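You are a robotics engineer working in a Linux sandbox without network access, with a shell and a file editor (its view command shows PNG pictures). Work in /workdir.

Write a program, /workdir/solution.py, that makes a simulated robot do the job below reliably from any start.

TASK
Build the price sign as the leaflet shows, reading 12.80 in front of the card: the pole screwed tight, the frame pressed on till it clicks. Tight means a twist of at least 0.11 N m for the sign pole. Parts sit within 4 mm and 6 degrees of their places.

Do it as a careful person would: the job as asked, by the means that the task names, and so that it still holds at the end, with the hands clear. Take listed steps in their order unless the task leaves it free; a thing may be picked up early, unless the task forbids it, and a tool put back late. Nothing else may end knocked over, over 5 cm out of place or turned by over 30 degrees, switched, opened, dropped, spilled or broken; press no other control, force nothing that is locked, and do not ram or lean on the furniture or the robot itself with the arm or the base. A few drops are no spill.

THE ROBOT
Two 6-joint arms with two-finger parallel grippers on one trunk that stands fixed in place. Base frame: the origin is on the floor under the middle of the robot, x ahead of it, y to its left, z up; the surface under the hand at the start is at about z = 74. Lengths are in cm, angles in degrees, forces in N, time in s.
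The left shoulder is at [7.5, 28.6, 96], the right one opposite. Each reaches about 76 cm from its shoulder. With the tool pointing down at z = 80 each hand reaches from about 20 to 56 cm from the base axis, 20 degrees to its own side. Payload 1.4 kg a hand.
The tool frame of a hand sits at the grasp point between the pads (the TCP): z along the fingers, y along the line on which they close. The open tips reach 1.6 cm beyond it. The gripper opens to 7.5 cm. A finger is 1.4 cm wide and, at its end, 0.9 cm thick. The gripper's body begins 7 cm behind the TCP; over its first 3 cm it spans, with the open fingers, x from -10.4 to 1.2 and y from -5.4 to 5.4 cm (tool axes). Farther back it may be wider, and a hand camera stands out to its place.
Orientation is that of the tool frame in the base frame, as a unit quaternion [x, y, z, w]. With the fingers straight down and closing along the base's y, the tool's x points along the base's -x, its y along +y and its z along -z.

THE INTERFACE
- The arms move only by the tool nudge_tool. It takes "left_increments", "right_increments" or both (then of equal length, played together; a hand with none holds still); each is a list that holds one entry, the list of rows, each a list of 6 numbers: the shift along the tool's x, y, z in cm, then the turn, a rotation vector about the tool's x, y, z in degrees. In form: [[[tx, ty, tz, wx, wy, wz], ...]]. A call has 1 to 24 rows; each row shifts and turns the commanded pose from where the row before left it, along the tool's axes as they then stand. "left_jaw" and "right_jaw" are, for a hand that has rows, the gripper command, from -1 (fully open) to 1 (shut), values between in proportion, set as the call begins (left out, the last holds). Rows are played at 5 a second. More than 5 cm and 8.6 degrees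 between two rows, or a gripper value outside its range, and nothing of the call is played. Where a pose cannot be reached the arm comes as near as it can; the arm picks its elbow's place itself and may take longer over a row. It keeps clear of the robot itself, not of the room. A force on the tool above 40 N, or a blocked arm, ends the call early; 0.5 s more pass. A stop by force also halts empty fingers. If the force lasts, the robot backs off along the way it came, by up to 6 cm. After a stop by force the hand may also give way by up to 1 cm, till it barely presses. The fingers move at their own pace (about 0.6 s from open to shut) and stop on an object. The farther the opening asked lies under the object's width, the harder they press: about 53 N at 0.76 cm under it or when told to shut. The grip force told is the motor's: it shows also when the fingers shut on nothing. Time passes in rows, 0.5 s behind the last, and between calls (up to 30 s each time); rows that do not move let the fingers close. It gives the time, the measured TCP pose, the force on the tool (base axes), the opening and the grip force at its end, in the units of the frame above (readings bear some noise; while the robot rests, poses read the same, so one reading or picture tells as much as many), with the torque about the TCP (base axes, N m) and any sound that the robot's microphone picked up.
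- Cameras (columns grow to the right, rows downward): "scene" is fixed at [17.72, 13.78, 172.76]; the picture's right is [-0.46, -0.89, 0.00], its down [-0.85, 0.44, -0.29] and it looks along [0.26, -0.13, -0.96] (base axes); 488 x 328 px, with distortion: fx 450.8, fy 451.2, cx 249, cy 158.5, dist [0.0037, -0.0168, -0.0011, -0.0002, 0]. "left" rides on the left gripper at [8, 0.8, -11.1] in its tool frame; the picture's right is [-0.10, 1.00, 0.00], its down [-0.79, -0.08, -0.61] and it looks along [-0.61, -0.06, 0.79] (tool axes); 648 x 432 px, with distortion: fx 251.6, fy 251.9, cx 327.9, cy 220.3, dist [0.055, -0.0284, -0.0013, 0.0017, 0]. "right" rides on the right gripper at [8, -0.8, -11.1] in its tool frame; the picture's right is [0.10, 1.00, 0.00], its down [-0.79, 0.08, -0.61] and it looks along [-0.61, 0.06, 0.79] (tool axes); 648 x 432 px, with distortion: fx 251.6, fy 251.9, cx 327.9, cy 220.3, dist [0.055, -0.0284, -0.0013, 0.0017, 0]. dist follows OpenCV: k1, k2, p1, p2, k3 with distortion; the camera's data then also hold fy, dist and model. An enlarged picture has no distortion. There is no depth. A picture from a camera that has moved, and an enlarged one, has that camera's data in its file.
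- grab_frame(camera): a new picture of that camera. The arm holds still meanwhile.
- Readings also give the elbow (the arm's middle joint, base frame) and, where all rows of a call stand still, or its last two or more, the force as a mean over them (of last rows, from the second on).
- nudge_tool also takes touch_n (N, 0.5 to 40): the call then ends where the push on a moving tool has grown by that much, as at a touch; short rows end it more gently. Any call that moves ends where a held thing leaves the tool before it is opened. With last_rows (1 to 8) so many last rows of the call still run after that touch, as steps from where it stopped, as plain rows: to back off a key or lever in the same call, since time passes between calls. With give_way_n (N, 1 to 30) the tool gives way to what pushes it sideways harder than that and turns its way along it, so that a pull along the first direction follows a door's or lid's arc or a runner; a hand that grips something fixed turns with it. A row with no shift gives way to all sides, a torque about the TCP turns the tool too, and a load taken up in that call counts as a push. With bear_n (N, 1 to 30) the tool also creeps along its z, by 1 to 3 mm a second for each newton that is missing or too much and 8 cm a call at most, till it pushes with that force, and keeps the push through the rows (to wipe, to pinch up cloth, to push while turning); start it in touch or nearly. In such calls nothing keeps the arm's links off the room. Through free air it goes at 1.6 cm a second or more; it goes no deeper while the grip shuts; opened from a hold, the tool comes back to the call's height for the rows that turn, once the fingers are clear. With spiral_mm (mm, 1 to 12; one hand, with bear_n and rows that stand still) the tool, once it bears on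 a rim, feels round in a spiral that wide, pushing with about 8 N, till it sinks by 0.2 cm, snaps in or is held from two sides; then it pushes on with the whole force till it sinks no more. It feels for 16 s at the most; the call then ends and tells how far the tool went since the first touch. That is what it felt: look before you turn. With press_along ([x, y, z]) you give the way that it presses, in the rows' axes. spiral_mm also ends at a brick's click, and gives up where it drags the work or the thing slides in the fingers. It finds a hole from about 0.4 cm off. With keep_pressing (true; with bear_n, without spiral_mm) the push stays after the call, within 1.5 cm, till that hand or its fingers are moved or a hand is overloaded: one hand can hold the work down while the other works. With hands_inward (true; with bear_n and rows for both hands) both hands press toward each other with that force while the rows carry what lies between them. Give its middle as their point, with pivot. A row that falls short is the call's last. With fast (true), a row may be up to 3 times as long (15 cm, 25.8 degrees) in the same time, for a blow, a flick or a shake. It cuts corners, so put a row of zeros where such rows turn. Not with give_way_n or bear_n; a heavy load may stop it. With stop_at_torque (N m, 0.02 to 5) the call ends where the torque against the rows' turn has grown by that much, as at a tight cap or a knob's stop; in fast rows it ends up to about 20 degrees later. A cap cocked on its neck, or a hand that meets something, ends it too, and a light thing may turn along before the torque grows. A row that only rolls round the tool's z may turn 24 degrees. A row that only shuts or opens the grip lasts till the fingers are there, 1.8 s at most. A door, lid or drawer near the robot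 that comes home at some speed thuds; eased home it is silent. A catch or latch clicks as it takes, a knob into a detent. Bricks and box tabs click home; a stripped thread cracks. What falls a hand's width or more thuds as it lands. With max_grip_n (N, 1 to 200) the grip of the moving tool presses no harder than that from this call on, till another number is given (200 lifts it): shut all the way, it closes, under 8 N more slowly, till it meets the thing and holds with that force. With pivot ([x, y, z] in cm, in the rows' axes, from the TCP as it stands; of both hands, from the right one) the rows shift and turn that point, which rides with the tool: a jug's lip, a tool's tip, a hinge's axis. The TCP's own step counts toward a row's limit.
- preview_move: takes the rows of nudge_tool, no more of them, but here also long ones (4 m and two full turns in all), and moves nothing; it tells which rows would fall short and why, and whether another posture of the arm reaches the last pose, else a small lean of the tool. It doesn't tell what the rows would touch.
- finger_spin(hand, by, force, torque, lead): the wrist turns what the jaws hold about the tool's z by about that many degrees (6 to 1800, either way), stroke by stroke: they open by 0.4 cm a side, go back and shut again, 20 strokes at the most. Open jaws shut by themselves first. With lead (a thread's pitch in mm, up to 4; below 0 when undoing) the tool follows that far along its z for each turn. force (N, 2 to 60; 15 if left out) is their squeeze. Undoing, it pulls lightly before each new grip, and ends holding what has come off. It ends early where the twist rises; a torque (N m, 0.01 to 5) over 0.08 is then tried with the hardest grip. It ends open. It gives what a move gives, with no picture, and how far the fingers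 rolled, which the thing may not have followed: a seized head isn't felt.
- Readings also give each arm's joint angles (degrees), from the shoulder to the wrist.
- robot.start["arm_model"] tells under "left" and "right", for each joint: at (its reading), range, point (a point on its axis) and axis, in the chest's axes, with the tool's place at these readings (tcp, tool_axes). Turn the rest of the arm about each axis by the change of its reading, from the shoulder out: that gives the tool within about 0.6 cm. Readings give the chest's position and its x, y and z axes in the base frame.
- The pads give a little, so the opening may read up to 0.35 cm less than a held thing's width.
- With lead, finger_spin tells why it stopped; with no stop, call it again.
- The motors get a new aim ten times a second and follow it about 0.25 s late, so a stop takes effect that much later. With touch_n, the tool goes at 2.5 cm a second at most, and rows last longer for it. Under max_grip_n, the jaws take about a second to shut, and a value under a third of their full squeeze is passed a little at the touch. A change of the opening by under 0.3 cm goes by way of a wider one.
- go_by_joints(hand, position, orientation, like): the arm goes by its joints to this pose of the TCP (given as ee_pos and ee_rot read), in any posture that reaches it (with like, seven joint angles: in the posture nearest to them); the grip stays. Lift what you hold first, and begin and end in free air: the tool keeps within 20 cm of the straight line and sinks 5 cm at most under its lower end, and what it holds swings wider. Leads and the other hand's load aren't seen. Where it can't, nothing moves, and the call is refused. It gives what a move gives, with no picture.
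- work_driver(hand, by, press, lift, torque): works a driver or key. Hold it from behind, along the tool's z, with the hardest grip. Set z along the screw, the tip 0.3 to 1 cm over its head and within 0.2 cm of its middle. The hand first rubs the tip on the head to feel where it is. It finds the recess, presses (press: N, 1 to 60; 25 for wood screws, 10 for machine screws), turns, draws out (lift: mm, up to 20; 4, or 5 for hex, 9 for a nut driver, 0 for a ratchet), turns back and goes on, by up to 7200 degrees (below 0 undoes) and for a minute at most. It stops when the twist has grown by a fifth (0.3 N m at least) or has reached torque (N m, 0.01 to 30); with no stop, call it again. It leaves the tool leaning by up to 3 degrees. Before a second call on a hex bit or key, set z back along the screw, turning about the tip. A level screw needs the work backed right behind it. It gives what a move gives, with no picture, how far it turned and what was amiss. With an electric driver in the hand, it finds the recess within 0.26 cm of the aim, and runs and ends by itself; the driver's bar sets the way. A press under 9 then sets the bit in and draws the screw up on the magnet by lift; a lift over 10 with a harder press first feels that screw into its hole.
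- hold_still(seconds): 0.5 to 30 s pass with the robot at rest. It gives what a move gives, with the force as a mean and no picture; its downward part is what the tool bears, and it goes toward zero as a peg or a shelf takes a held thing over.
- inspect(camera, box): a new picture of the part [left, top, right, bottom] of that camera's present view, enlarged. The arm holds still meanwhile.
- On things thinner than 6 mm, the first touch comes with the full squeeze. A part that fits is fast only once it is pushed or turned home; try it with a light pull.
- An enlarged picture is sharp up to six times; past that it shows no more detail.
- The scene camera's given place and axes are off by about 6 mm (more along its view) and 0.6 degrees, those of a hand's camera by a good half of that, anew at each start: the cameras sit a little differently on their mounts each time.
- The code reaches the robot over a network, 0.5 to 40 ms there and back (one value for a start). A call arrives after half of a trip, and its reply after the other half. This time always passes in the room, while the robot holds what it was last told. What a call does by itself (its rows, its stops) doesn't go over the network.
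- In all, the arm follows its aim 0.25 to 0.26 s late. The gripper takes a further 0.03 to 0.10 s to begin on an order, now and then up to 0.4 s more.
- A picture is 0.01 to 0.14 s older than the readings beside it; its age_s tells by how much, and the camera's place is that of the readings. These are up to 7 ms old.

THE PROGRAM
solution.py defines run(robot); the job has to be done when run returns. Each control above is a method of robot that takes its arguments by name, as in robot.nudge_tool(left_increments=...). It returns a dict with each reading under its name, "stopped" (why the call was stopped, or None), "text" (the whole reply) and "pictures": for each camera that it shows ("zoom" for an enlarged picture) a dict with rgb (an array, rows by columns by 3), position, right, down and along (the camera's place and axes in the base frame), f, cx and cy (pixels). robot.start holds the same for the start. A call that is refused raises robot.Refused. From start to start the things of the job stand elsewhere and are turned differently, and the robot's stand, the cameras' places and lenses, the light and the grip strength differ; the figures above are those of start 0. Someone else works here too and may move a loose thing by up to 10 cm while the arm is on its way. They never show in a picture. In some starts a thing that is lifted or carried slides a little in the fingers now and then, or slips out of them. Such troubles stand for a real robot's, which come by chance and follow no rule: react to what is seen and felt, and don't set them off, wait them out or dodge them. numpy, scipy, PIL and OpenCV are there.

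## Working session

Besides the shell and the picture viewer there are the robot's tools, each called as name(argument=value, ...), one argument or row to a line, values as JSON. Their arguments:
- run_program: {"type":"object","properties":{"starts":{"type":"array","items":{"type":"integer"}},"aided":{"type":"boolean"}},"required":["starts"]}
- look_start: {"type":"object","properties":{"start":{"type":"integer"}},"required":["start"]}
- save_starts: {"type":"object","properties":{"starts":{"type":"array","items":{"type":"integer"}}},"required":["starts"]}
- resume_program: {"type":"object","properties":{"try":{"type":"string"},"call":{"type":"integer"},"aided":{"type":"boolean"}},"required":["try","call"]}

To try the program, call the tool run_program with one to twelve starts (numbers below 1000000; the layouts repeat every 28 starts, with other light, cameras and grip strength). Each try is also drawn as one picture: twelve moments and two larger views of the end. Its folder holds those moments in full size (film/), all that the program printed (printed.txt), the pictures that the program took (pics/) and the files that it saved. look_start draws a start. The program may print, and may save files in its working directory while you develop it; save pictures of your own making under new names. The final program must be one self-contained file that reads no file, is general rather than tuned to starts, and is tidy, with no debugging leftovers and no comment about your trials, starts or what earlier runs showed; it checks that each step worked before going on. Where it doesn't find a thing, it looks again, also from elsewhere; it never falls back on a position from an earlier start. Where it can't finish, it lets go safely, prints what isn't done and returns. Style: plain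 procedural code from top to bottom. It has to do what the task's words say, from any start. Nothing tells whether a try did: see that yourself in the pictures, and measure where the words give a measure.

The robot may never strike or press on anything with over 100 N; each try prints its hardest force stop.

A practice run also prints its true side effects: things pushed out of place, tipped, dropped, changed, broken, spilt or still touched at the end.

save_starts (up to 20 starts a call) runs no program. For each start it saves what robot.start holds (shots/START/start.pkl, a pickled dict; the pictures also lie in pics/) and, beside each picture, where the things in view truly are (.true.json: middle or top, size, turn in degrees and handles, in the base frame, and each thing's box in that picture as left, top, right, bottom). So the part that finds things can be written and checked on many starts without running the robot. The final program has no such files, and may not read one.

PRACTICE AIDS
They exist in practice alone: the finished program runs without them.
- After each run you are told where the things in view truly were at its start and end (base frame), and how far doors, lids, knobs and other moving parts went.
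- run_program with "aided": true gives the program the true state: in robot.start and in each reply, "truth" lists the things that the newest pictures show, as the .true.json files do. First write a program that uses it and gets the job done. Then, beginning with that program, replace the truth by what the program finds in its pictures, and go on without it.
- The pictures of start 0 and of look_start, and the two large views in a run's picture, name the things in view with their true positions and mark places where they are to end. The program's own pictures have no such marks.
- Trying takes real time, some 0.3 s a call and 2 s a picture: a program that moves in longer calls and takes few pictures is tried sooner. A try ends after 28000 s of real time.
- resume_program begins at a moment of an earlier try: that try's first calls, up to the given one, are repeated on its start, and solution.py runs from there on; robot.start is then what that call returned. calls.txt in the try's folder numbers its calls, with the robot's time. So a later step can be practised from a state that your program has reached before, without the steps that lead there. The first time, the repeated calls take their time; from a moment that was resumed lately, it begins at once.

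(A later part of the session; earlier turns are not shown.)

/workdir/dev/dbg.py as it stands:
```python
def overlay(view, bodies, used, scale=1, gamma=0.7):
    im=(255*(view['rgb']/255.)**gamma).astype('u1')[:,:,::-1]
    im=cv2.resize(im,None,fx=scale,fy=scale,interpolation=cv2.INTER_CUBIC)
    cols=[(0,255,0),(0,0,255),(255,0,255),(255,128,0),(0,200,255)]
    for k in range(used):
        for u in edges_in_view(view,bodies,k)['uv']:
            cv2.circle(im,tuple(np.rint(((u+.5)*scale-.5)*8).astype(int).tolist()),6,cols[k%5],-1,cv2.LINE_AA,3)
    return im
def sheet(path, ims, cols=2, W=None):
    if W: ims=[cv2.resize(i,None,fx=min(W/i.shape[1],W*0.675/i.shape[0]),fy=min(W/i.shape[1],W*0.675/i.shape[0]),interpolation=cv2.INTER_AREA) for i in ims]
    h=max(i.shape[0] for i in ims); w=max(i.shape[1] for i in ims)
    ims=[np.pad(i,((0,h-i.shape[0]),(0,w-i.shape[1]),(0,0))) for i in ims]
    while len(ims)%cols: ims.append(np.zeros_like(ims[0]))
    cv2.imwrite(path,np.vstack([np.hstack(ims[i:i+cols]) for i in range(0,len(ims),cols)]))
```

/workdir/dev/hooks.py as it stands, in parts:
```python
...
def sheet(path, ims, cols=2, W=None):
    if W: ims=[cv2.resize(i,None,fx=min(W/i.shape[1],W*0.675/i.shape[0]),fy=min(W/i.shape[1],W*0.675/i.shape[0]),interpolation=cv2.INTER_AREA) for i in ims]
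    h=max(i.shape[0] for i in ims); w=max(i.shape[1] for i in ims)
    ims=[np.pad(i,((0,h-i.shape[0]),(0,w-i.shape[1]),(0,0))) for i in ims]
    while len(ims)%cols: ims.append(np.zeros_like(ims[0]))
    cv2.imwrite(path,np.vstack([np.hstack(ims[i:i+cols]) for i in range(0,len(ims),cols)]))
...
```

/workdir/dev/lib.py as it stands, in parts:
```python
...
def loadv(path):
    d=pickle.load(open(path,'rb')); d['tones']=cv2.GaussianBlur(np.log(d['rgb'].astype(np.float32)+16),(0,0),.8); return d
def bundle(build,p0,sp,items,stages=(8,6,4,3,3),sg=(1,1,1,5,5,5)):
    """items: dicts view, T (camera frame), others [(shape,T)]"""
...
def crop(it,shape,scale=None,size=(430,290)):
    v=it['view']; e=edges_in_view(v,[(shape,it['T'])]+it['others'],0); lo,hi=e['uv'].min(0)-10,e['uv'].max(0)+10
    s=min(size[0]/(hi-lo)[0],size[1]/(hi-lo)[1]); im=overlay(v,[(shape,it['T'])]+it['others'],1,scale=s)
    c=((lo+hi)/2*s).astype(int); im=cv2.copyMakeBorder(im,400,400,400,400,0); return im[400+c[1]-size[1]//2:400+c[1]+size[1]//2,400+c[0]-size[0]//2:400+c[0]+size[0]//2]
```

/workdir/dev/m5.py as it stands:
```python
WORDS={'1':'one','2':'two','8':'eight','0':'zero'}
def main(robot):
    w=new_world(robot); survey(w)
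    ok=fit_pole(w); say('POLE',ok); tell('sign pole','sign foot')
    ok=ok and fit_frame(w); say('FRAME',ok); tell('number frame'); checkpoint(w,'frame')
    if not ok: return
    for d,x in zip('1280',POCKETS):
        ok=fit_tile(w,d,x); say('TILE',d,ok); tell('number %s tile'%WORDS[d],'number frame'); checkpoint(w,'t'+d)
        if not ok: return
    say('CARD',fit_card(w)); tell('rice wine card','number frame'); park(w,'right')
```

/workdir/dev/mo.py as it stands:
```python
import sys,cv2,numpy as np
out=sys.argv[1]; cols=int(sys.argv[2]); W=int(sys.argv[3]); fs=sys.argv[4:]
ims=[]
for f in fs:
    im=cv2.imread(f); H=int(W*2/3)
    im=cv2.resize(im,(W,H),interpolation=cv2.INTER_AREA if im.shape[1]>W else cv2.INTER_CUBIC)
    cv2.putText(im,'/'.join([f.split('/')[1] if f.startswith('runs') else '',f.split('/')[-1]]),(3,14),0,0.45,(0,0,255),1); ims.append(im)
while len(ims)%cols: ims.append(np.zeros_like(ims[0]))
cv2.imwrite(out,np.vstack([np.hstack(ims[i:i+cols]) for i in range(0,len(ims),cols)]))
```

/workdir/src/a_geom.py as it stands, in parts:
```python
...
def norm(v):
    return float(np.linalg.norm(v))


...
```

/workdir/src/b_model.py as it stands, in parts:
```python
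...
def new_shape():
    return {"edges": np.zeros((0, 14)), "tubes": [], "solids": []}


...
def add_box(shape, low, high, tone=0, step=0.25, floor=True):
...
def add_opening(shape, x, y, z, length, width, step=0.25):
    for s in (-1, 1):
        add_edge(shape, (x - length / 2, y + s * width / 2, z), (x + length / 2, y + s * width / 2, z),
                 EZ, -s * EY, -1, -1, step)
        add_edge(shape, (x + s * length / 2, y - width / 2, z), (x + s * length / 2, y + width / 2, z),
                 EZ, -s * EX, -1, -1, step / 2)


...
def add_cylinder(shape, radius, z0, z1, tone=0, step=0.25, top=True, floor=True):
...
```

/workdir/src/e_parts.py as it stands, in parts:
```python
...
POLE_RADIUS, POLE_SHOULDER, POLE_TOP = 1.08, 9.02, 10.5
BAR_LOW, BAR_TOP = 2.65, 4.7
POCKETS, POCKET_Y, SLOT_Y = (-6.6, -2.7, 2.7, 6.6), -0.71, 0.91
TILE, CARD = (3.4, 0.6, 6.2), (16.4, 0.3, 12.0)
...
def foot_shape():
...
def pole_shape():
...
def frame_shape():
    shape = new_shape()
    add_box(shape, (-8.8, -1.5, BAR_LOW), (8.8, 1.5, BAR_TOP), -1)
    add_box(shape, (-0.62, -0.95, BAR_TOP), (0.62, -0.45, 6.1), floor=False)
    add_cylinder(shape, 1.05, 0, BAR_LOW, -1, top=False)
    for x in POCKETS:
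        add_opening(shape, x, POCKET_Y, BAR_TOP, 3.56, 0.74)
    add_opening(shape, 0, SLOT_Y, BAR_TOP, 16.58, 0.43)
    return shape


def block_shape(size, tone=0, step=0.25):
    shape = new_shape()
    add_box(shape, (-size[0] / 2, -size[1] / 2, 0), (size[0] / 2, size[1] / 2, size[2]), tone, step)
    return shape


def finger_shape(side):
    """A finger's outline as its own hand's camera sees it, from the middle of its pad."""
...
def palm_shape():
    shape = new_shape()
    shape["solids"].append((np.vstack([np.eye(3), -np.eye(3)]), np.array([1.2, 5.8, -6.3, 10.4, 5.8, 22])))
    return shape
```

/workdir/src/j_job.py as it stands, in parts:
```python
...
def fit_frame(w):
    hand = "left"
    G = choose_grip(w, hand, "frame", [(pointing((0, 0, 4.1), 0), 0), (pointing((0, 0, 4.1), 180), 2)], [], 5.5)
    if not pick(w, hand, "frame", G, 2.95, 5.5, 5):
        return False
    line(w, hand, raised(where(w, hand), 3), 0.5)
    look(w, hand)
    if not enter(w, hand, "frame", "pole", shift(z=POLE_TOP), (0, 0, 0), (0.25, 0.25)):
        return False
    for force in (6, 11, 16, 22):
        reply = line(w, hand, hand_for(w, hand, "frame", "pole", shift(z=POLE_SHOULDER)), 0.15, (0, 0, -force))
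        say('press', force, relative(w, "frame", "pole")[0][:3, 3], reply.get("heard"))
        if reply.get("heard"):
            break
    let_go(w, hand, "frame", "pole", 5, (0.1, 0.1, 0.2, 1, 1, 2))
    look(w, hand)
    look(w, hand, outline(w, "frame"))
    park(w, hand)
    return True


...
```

```bash
cd /workdir && cp -r src src_v1 && for s in 19 10; do echo "=== $s"; grep -v -e obs -e 'stops so far' -e CHECK runs/019_start$s/log.txt | tail -n +8 | grep -v -e '    in' -e TRUE | sed 's/^\[[0-9]* [0-9]*\] //' | cut -c1-90 | tr '\n' ';' | tr -s ' ' ; echo; done; grep -B3 -m1 'stops so far' runs/019_start10/log.txt | cut -c1-260; grep '    in' runs/019_start19/log.txt | sed -n '1,5p;21,25p' | cut -c1-120
```

```text
=== 19
above pole [0.05 0.11 0.43];touch [ 0.02 0.01 -0.48];seen [ 0.01 -0.01 -0.53]; nudge_tool {'stop_at_torque': 0.2} | STOP stopped in row 9 (left hand): the torque grew ;twist 0.38;POLE True;above frame [-0.17 -0.04 0.36];touch [-0.08 -0.08 -0.81];seen [-0.08 -0.12 -0.81]; nudge_tool {} | heard: snap ['heard'];press 6 [ 0.04 -0.2 8.78] snap;FRAME True;grip tile 1 [0. 0. 5.2] [-0.5 0. -0.87];above tile 1 [-0.04 0.01 0.39];touch [ 0.13 -0.05 -0.03];sway 1 [ 0.11 -0. -0.02];sway 1.8 [ 0.07 0.09 -0.03];seen [-0.04 -0.1 0.02];above tile 1 [-0.03 -0. 0.32];touch [ 0.23 0.03 -0.52];seen [ 0.21 0.02 -0.48];TILE 1 True;grip tile 2 [0. 0. 5.2] [-0.5 0. -0.87];above tile 2 [-0.04 0.03 0.37];touch [ 0.1 -0.14 -0.04];sway 1 [ 0.08 -0.06 -0.01];sway 1.8 [ 0.03 0.03 -0.01];seen [-0.06 -0.08 0.01];above tile 2 [-0.02 0.06 0.26];touch [ 0.08 0.06 -0.53];seen [ 0.08 0.04 -0.54];TILE 2 True;grip tile 8 [0. 0. 5.2] [-0.5 0. -0.87];above tile 8 [-0.46 0.29 0.98];touch [-0.48 0.32 0.87];sway 1 [-0.49 0.39 0.89];sway 1.8 [-0.5 0.48 0.87];seen [-0.59 0.44 1.02];above tile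 8 [-0.54 0.45 1.07];touch [-0.56 0.49 0.97];sway 1 [-0.57 0.55 0.95];sway 1.8 [-0.18 0.73 -0.09];seen [-0.25 0.67 -0.01];above tile 8 [ 0.17 -0.75 0.33];touch [ 0.11 -0.83 0.18];sway 1 [ 0.14 -0.72 0.18];sway 1.8 [ 0.11 -0.63 0.18];seen [ 0.16 -0.72 0.17];above tile 8 [0.04 0.11 0.36];touch [0.01 0.19 0.11];sway 1 [0.01 0.23 0.16];sway 1.8 [0.07 0.33 0.13];seen [0.08 0.34 0.05];above tile 8 [-0.04 -0.08 0.21];touch [-0.04 -0.18 -0.47];seen [-0.03 -0.18 -0.44];TILE 8 True;grip tile 0 [0. 0. 5.2] [-0.5 0. -0.87];above tile 0 [-0.04 0.06 0.32];touch [ 0.09 -0.21 -0.01];sway 1 [ 0.08 -0.14 0.03];sway 1.8 [ 0.05 -0.02 0.03];seen [-0.02 -0.17 0.04];above tile 0 [-0.05 0.04 0.4 ];touch [ 0.05 -0.05 -0.49];seen [ 0.04 -0.03 -0.47];TILE 0 True;grip card [ 6. 0. 11.] [-0.64 0. -0.77];above card [-0.01 -0.04 0.31];touch [ 0.2 -0.04 -0.72];seen [ 0.2 -0.01 -0.73];CARD True;
=== 10
above pole [-0.02 0.01 0.37];touch [-0.08 0.07 0.06];sway 1 [-0.06 0.08 0.09];sway 1.8 [-0.14 0.07 -0.53];seen [-0.05 0. -0.74]; nudge_tool {'stop_at_torque': 0.2} | STOP stopped in row 8 (left hand): the torque grew ;twist 0.29;POLE True;above frame [ 0.02 -0. 0.34];touch [-0.01 -0.1 -1.01];seen [-0.02 -0.17 -1.01]; nudge_tool {} | heard: snap ['heard'];press 6 [ 0.02 -0.16 8.74] snap;FRAME True;grip tile 1 [0. 0. 5.2] [-0.37 0. -0.93];above tile 1 [ 0.01 -0.01 0.34];touch [ 0.22 -0.04 -0.62];seen [ 0.18 -0.03 -0.6 ];TILE 1 True;grip tile 2 [0. 0. 5.2] [-0.37 0. -0.93];above tile 2 [-0.04 0.18 0.47];touch [ 0.09 0.09 -0.52];seen [ 0.1 0.06 -0.54];TILE 2 True;grip tile 8 [0. 0. 5.2] [-0.5 0. -0.87];above tile 8 [-0.42 0.25 0.96];touch [-0.49 0.24 0.82];sway 1 [-0.57 0.35 0.87];sway 1.8 [-0.63 0.49 0.86];seen [-0.7 0.53 1.02];above tile 8 [-0.74 0.54 1.07];touch [-0.53 0.92 0.41];sway 1 [-0.33 0.79 0.14];sway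 1.8 [-0.33 0.85 0.14];seen [-0.34 0.68 0. ];above tile 8 [ 0.01 -0.02 0.35];touch [ 0.07 -0.13 -0.07];sway 1 [-0.01 -0.02 -0.09];sway 1.8 [ 0.01 -0.03 -0.52];seen [ 0.09 0.02 -0.54];TILE 8 True;grip tile 0 [0. 0. 5.2] [-0.37 0. -0.93];above tile 0 [-0.03 0.08 0.37];touch [ 0.13 0.05 -0.6 ];seen [ 0.16 0.02 -0.59];TILE 0 True;grip card [ 3. 0. 11.] [-0.64 0. -0.77];above card [-0.08 -0.03 0.35];touch [ 0.23 -0.13 -0.89];seen [ 0.25 -0.06 -0.84];CARD True;
[280 374] seen [-0.7   0.53  1.02]
[287 379] obs 60 r f908 tile8=0.71 board=0.83 frame=0.81 tile2=0.63 0.3s
[292 383] above tile 8 [-0.74  0.54  1.07]
[293 384]   nudge_tool {} | STOP stops so far: 1, the hardest at 40 N stopped in row 4 (right hand): the force on the tool passed its limit at 40 N (the readings are from after the stop); the commanded pose is now the measured one ['stops so far']
[194 289]     in frame tile 1 [-6.5  -0.68  4.38] [0.33 9.72 0.04] [1.9, 4.2, 1.0]
[195 292]     in frame tile 1 [-6.48 -0.75  4.56] [-0.04  0.78 -0.19] [8.2, 8.5, 3.1]
[196 294]     in frame tile 1 [-6.51 -0.82  3.22] [-0.06  0.3  -0.27] [2.4, 3.2, 5.4]
[197 294]     in frame tile 1 [-6.48 -0.7   3.35] [-0.23  0.33 -0.22] None
[201 298]     in frame tile 1 [-6.51 -0.7   3.34] [-0.34  1.09 -0.78] None
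[494 575]     in frame card [0.25 1.05 4.35] [ 0.07  3.35 -0.18] [-5.0, -1.4, -4.3]
[495 576]     in frame card [0.16 0.97 4.15] [ 0.24  0.11 -0.17] [5.9, 2.7, 0.6]
[496 578]     in frame card [-0.01  0.99  3.2 ] [ 0.3   0.11 -0.02] [2.4, -0.3, 4.3]
[497 578]     in frame card [-0.05  0.95  3.27] [ 0.29  0.2  -0.01] None
[501 583]     in frame card [-0.11  0.86  3.34] [ 2.08  0.21 -0.33] None
```

View /workdir/runs/019_start19/film.png

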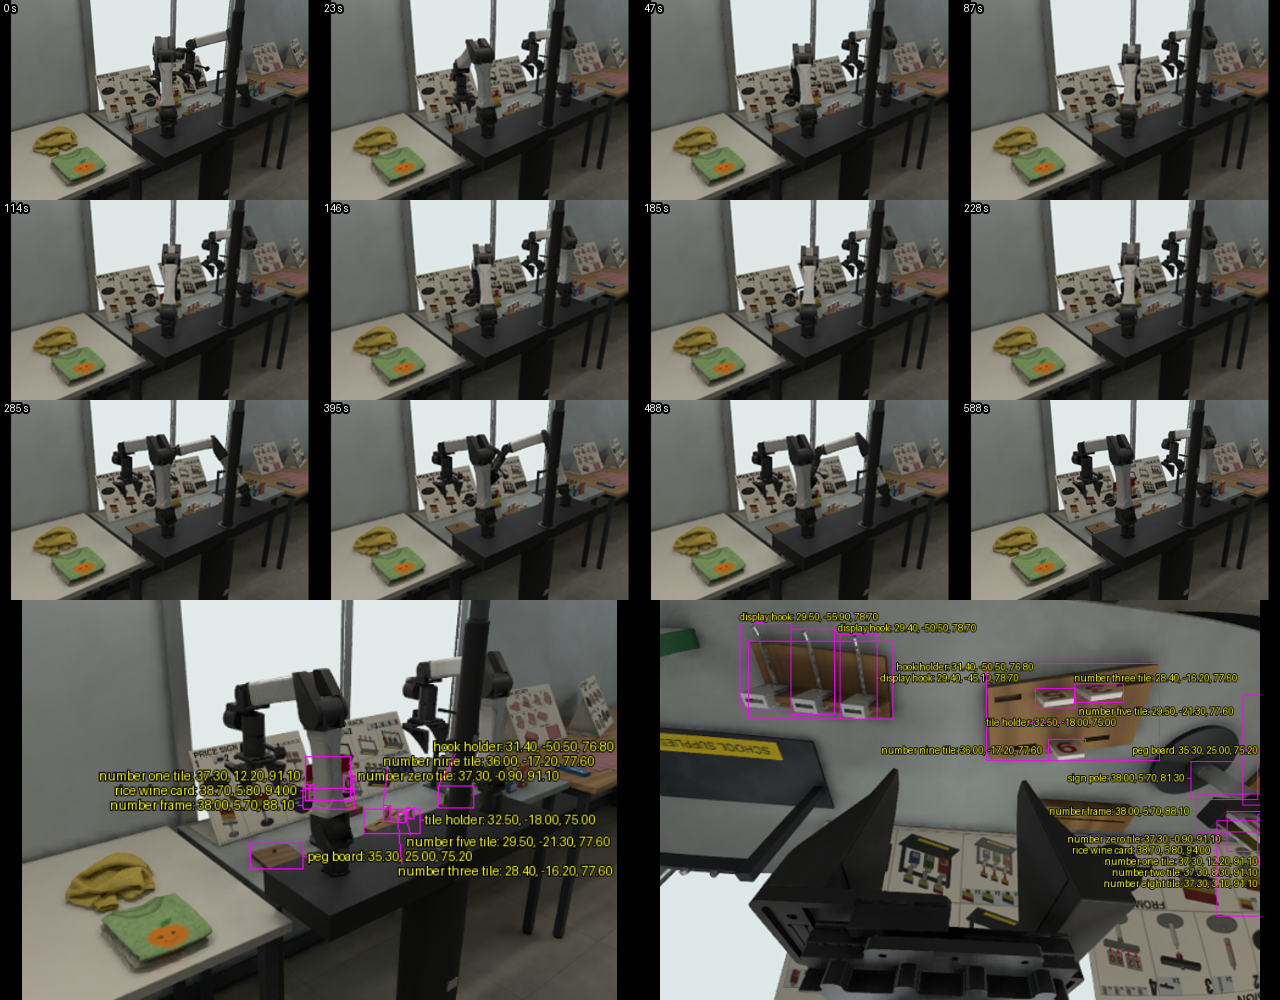

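```bash
cd /workdir
grep obs runs/019_start4/log.txt | cut -c1-110 | awk 'NR>=19' | sed 's/^\[[0-9]* [0-9]*\] obs //' | sed -n '1,4p;8,26p' ; cat dev/t13.py | head -30; sed -n 20,40p dev/lib.py
```

```text
19 l f252 foot=0.83 board=0.93 pole=0.69 easel=0.87 0.2s
20 l f252 foot=0.82 board=0.93 pole=0.66 easel=0.85 card=0.58 0.2s
21 l f252 foot=0.87 pole=0.64 rack=0.88 easel=0.85 tile0=0.82 0.2s
22 l f252 foot=0.91 board=0.80 frame=0.80 0.2s
26 l f252 frame=0.81 foot=0.89 easel=0.83 card=0.66 0.2s
27 l f252 frame=0.81 foot=0.86 easel=0.86 card=0.70 0.2s
28 l f1057 frame=0.67 foot=0.92 0.1s
29 l f1057 frame=0.67 foot=0.95 0.1s
30 l f252 foot=0.90 frame=0.82 rack=0.81 easel=0.93 tile8=0.83 tile3=0.81 tile0=0.85 tile9=0.93 
31 l f393 foot=0.93 frame=0.84 rack=0.83 easel=0.95 tile8=0.87 tile3=0.77 tile0=0.91 0.2s
32 r f252 foot=0.78 board=0.91 pole=0.71 frame=0.85 rack=0.74 easel=0.74 tile8=0.43 tile3=0.50 t
33 r f726 rack=0.38 easel=0.45 tile3=0.40 tile5=0.18 tile0=0.69 tile9=0.50 tile1=0.42 0.3s
34 r f252 foot=0.72 board=0.86 pole=0.67 rack=0.76 easel=0.79 tile8=0.43 tile3=0.50 tile5=0.47 t
35 r f252 tile1=0.87 foot=0.85 rack=0.76 easel=0.75 tile8=0.39 tile3=0.55 tile5=0.48 tile2=0.59 
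36 r f252 tile1=0.46 board=0.78 frame=0.82 0.2s
37 r f252 tile1=0.39 board=0.72 frame=0.84 0.1s
38 r f820 tile1=0.56 board=0.80 frame=0.60 0.2s
39 r f824 tile1=0.46 board=0.81 frame=0.62 0.2s
40 r f252 tile1=0.70 board=0.83 frame=0.80 0.1s
41 r f252 board=0.83 frame=0.84 tile1=0.56 0.2s
42 r f252 foot=0.83 board=0.91 rack=0.78 easel=0.83 tile8=0.70 tile3=0.76 tile5=0.79 tile2=0.75 
43 r f784 rack=0.73 tile5=0.66 tile2=0.80 tile9=0.64 0.1s
44 r f252 foot=0.90 board=0.87 rack=0.80 easel=0.83 tile8=0.81 tile3=0.69 tile5=0.68 tile2=0.66 
exec(open('dev/t12.py').read().split("if __name__")[0])
def pole(p):
    s=new_shape(); add_cylinder(s,p[0],0,p[1],0,.2); add_cylinder(s,p[2],p[1],p[3],0,.15,top=False,floor=False); add_ring(s,p[4],p[5],1,-1,-1,.1); return s
items=from6([7,12,1],pole_shape(),stand(35.7,26.3,75.2))+fromrun('010_start0',[9,12,14,15,11,10,8],'pole')
p=bundle(pole,[1.08,9.2,.5,10.4,.33,10.5],[.01,.4,.1,.1,.1,.01],items,stages=(12,8,6,4,3,3))
ims=[crop(items[i],pole(p),size=(430,380)) for i in (0,1,4)]
def frame(p):
    s=new_shape(); add_box(s,(-8.8,-1.5,p[0]),(8.8,1.5,p[1]),-1); add_box(s,(-p[2],p[3],p[1]),(p[2],p[4],6.1),floor=False); add_cylinder(s,p[5],0,p[0],-1,top=False)
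    for x in(-p[6],-p[7],p[7],p[6]): add_opening(s,x,p[8],p[1],p[9],p[10])
    add_opening(s,0,p[11],p[1],p[12],p[13]); return s
items=from6([9,10,11,12,13,14,1,4],frame_shape(),stand(50.5,27.6,74,111))+fromrun('010_start0',[10,11,8,4,5],'frame')
p=bundle(frame,[2.6,4.9,.62,-.95,-.45,1.3,6.55,2.65,-.7,3.58,.78,.93,16.6,.47],np.full(14,.2),items,stages=(10,8,6,4,3,3))
print([round(i['m'],2) for i in items])
ims+=[crop(items[i],frame(p),size=(430,380)) for i in (2,5,7)]
sheet('dev/a.png',ims,3)
        N=n+6*len(items); x=np.zeros(N); prior=np.r_[sp,np.tile(sg,len(items))]; cur=np.r_[p-p0,np.zeros(N-n)]
        for sigma in np.geomspace(max(1,far/2.5),max(1,far/6),6):
            H=np.diag(1/prior**2); b=-(cur+x)/prior**2; tot=hit=0; rs=[]
            for i,J,G,S,W in data:
                ix=np.r_[np.arange(n),n+6*i+np.arange(6)]
                miss=S-(J@x[ix])[:,None]; like=G*np.exp(-.5*(miss/sigma)**2); t=like.sum(1)
                tr=W*t/(t+.15)/sigma**2*.25; r=(like*miss).sum(1)/(t+1e-9)
                H[np.ix_(ix,ix)]+=(J*tr[:,None]).T@J; b[ix]+=J.T@(tr*r); tot+=W.sum(); hit+=(W*like.max(1)).sum(); rs.append(r[t>.3]); items[i]['m']=(W*like.max(1)).sum()/W.sum()
            x+=np.linalg.solve(H,b)
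        p=p+x[:n]
        for i,it in enumerate(items): it['T']=nudged(it['T'],x[n+6*i:n+6*i+6])
        print(far,'match %.3f rms %.2f'%(hit/tot,np.concatenate(rs).std()),np.round(p,3).tolist())
    print('sd',np.round(np.sqrt(np.diag(np.linalg.inv(H))[:n]),3).tolist())
    return p
def crop(it,shape,scale=None,size=(430,290)):
    v=it['view']; e=edges_in_view(v,[(shape,it['T'])]+it['others'],0); lo,hi=e['uv'].min(0)-10,e['uv'].max(0)+10
    s=min(size[0]/(hi-lo)[0],size[1]/(hi-lo)[1]); im=overlay(v,[(shape,it['T'])]+it['others'],1,scale=s)
    c=((lo+hi)/2*s).astype(int); im=cv2.copyMakeBorder(im,400,400,400,400,0); return im[400+c[1]-size[1]//2:400+c[1]+size[1]//2,400+c[0]-size[0]//2:400+c[0]+size[0]//2]
```

```bash
cd /workdir/runs/019_start4 && python3 ../../dev/mo.py ../../pics/a.png 3 520 o027.jpg o028.jpg o033.jpg o035.jpg o037.jpg o039.jpg; grep -A8 'def fromrun' ../../dev/t12.py
```

```text
def fromrun(run,ids,name):
    out=[]
    for i in ids:
        v=loadv(f'runs/{run}/v{i:03d}.pkl'); h=v['camera'].split()[0]
        oth=[(palm_shape(),v['poses'][h])]+[(finger_shape(s),v['poses'][f'{h} finger {s}']) for s in(-1,1)]
        if name!='pole': oth.append((pole_shape(),v['poses']['pole']))
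        out.append(dict(view=v,T=v['poses'][name],others=oth))
    return out
if __name__=='__main__':
```

View /workdir/pics/a.png

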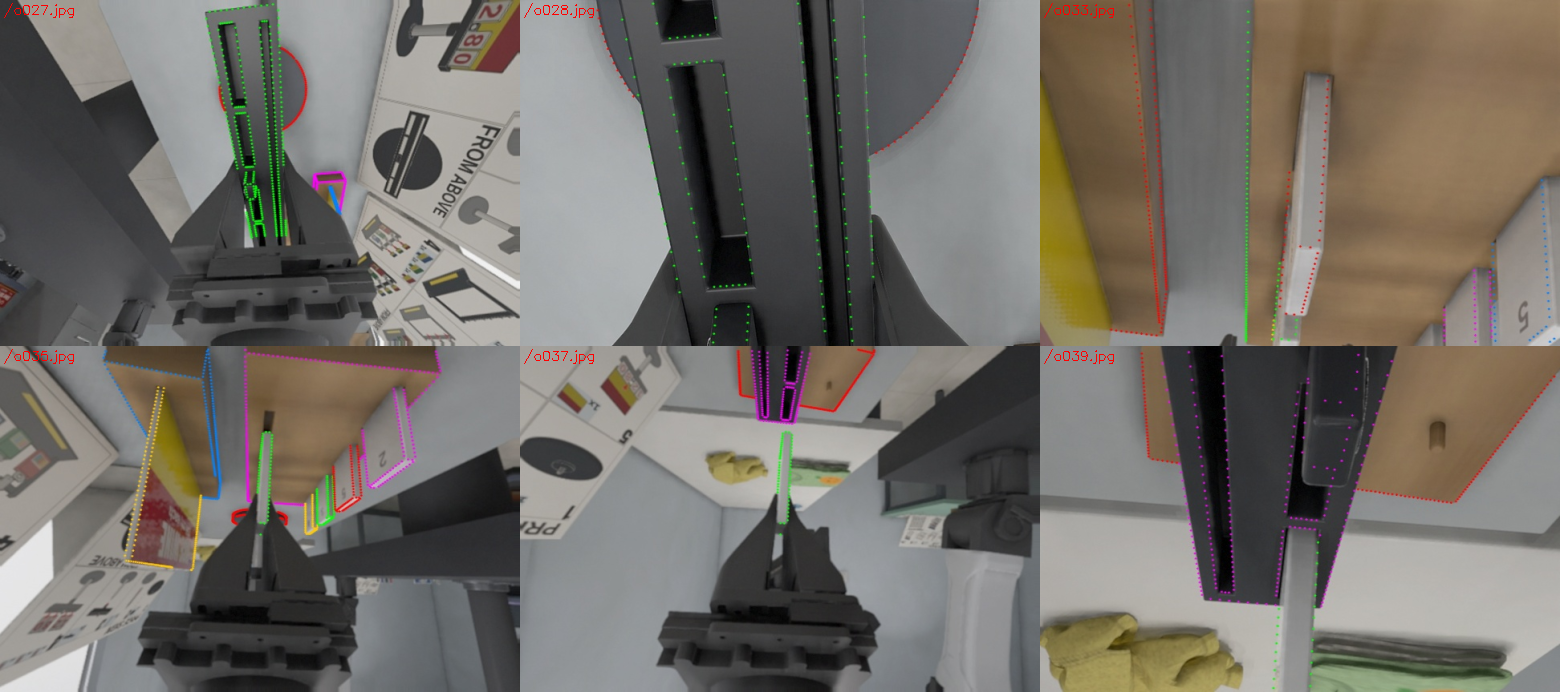

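```bash
cd /workdir && cat > dev/t23.py <<'E'
exec(open('dev/lib.py').read())
SH={'foot':foot_shape(),'pole':pole_shape(),'frame':frame_shape(),'card':block_shape(CARD),'rack':block_shape((21,10.4,2)),'easel':block_shape((18.5,5,2.5)),'board':block_shape((12,17,1.2))}
def shape_of(n):
    if n in SH: return SH[n]
    if n.startswith('tile'): return block_shape(TILE,1)
    if 'finger' in n: return finger_shape(int(n.split()[-1]))
    return palm_shape()
def gather(runs,name,least=.5,maxn=60,pred=lambda v:True):
    out=[]
    for r in runs:
        for p in sorted(glob.glob(f'runs/{r}/v*.pkl')):
            d=pickle.load(open(p,'rb'))
            for n,m in d['match'].items():
                if n.startswith(name) and m>least and norm(d['poses'][n][:3,3])<27 and pred(d): out.append((p,n))
    rng=np.random.default_rng(0); out=[out[i] for i in rng.permutation(len(out))[:maxn]]; items=[]
    for p,n in out:
        v=loadv(p); items.append(dict(view=v,T=v['poses'][n],others=[(shape_of(k),T) for k,T in v['poses'].items() if k!=n],p=p))
    return items
if __name__=='__main__':
    R=['019_start4','019_start10','019_start19']
    def frame(p):
        s=new_shape(); add_box(s,(-8.8,-p[14],p[0]),(8.8,p[14],p[1]),-1); add_box(s,(-p[2],p[3],p[1]),(p[2],p[4],p[15]),floor=False); add_cylinder(s,p[5],p[16],p[0],-1,top=False)
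        for x in(-p[6],-p[7],p[7],p[6]): add_opening(s,x,p[8],p[1],p[9],p[10])
        add_opening(s,0,p[11],p[1],p[12],p[13]); return s
    items=gather(R,'frame',maxn=70); sp=np.full(17,.2); sp[1]=.001
    p=bundle(frame,[2.65,4.7,.65,-1.05,-.4,1.05,6.6,2.7,-.71,3.56,.74,.91,16.58,.43,1.5,6.2,0],sp,items,stages=(10,6,4,3),sg=(.1,.1,.1,.5,.5,.5))
    z=[i for i in items if i['view']['f']>600]; w_=[i for i in items if i['view']['f']<600 and i['view']['camera'][0]=='l']
    ims=[crop(i,frame(p),size=(430,330)) for i in z[:3]+w_[:3]]
    sheet('pics/a.png',ims,3)
    def tile(p):
        s=new_shape(); add_box(s,(-p[0],-p[1],p[3]),(p[0],p[1],p[2]),1); return s
    items=gather(R,'tile',maxn=80); bundle(tile,[1.7,.3,6.2,0],[.1,.1,.2,.2],items,stages=(6,4,3),sg=(.05,.05,.05,.5,.5,.5))
E
python3 dev/t23.py
```

```text
10 match 0.820 rms 0.55 [2.618, 4.7, 0.639, -0.998, -0.393, 1.05, 6.575, 2.668, -0.688, 3.534, 0.67, 0.908, 16.589, 0.379, 1.492, 6.3, 0.0]
6 match 0.751 rms 0.49 [2.63, 4.7, 0.644, -0.992, -0.397, 1.05, 6.57, 2.663, -0.69, 3.516, 0.668, 0.904, 16.566, 0.372, 1.494, 6.299, 0.0]
4 match 0.755 rms 0.49 [2.639, 4.7, 0.656, -0.988, -0.399, 1.05, 6.567, 2.663, -0.69, 3.512, 0.669, 0.903, 16.557, 0.369, 1.494, 6.289, 0.0]
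3 match 0.757 rms 0.49 [2.639, 4.7, 0.657, -0.986, -0.401, 1.05, 6.566, 2.664, -0.691, 3.511, 0.669, 0.902, 16.552, 0.368, 1.495, 6.288, 0.0]
sd [0.016, 0.001, 0.009, 0.004, 0.005, 0.2, 0.005, 0.006, 0.002, 0.006, 0.002, 0.002, 0.014, 0.002, 0.002, 0.009, 0.2]
6 match 0.677 rms 0.48 [1.679, 0.299, 6.207, -0.018]
4 match 0.686 rms 0.45 [1.679, 0.299, 6.207, -0.021]
3 match 0.691 rms 0.44 [1.68, 0.298, 6.206, -0.021]
sd [0.009, 0.003, 0.012, 0.031]
```

View /workdir/pics/a.png

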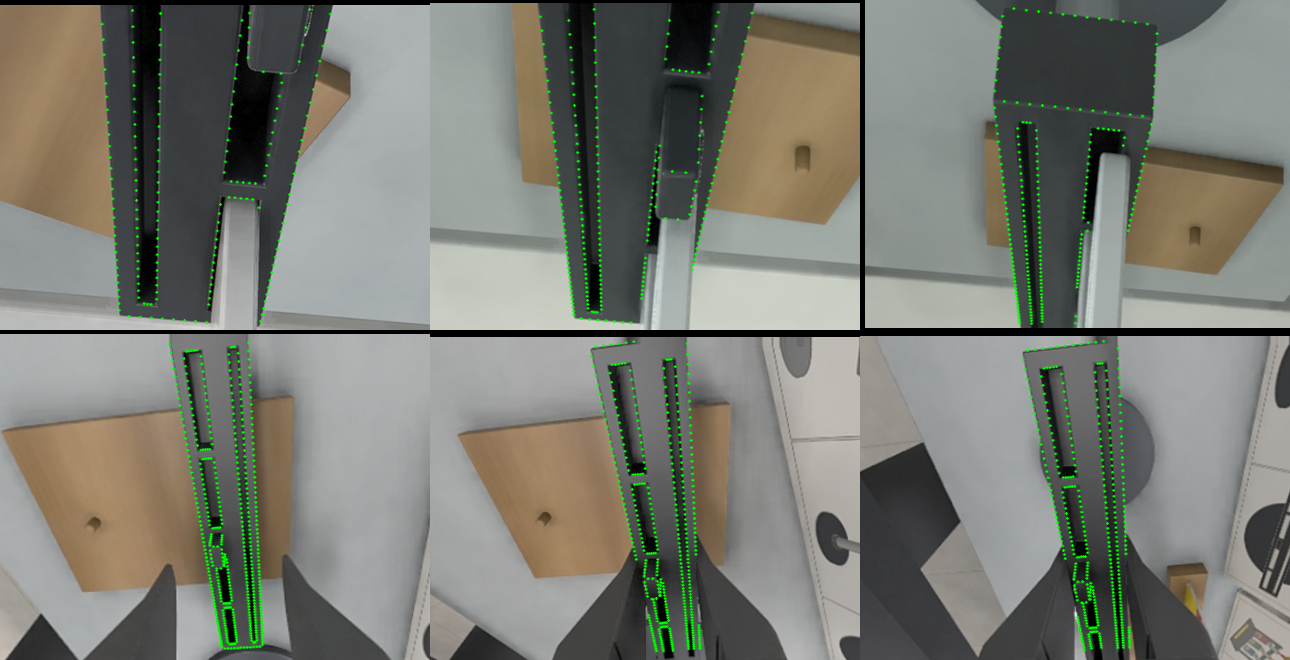

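```bash
cd /workdir && python3 - <<'E'
import re
p='src/e_parts.py'; s=open(p).read()
s=s.replace("BAR_LOW, BAR_TOP = 2.65, 4.7","BAR_LOW, BAR_TOP, POCKET_FLOOR = 2.45, 4.5, 3.0").replace("(-6.6, -2.7, 2.7, 6.6), -0.71, 0.91","(-6.57, -2.67, 2.67, 6.57), -0.69, 0.9")
s=s.replace("(-0.62, -0.95, BAR_TOP), (0.62, -0.45, 6.1)","(-0.66, -0.99, BAR_TOP), (0.66, -0.4, 6.1)").replace("3.56, 0.74","3.52, 0.68").replace("16.58, 0.43","16.56, 0.38")
open(p,'w').write(s)
p='src/j_job.py'; s=open(p).read(); s=s.replace("(0, 0, 4.1)","(0, 0, 3.9)"); open(p,'w').write(s)
E
python3 dev/mo.py pics/a.png 5 310 $(for s in 0 1 2 3 6 7 8 11 12 13; do echo shots/$s/pics/000_left.png; done) $(for s in 15 17 22 25 26; do echo shots/$s/pics/000_right.png; done)  $(for s in 1 2 7 13 22; do echo shots/$s/pics/000_scene.png; done)
```

```text
(no output)
```

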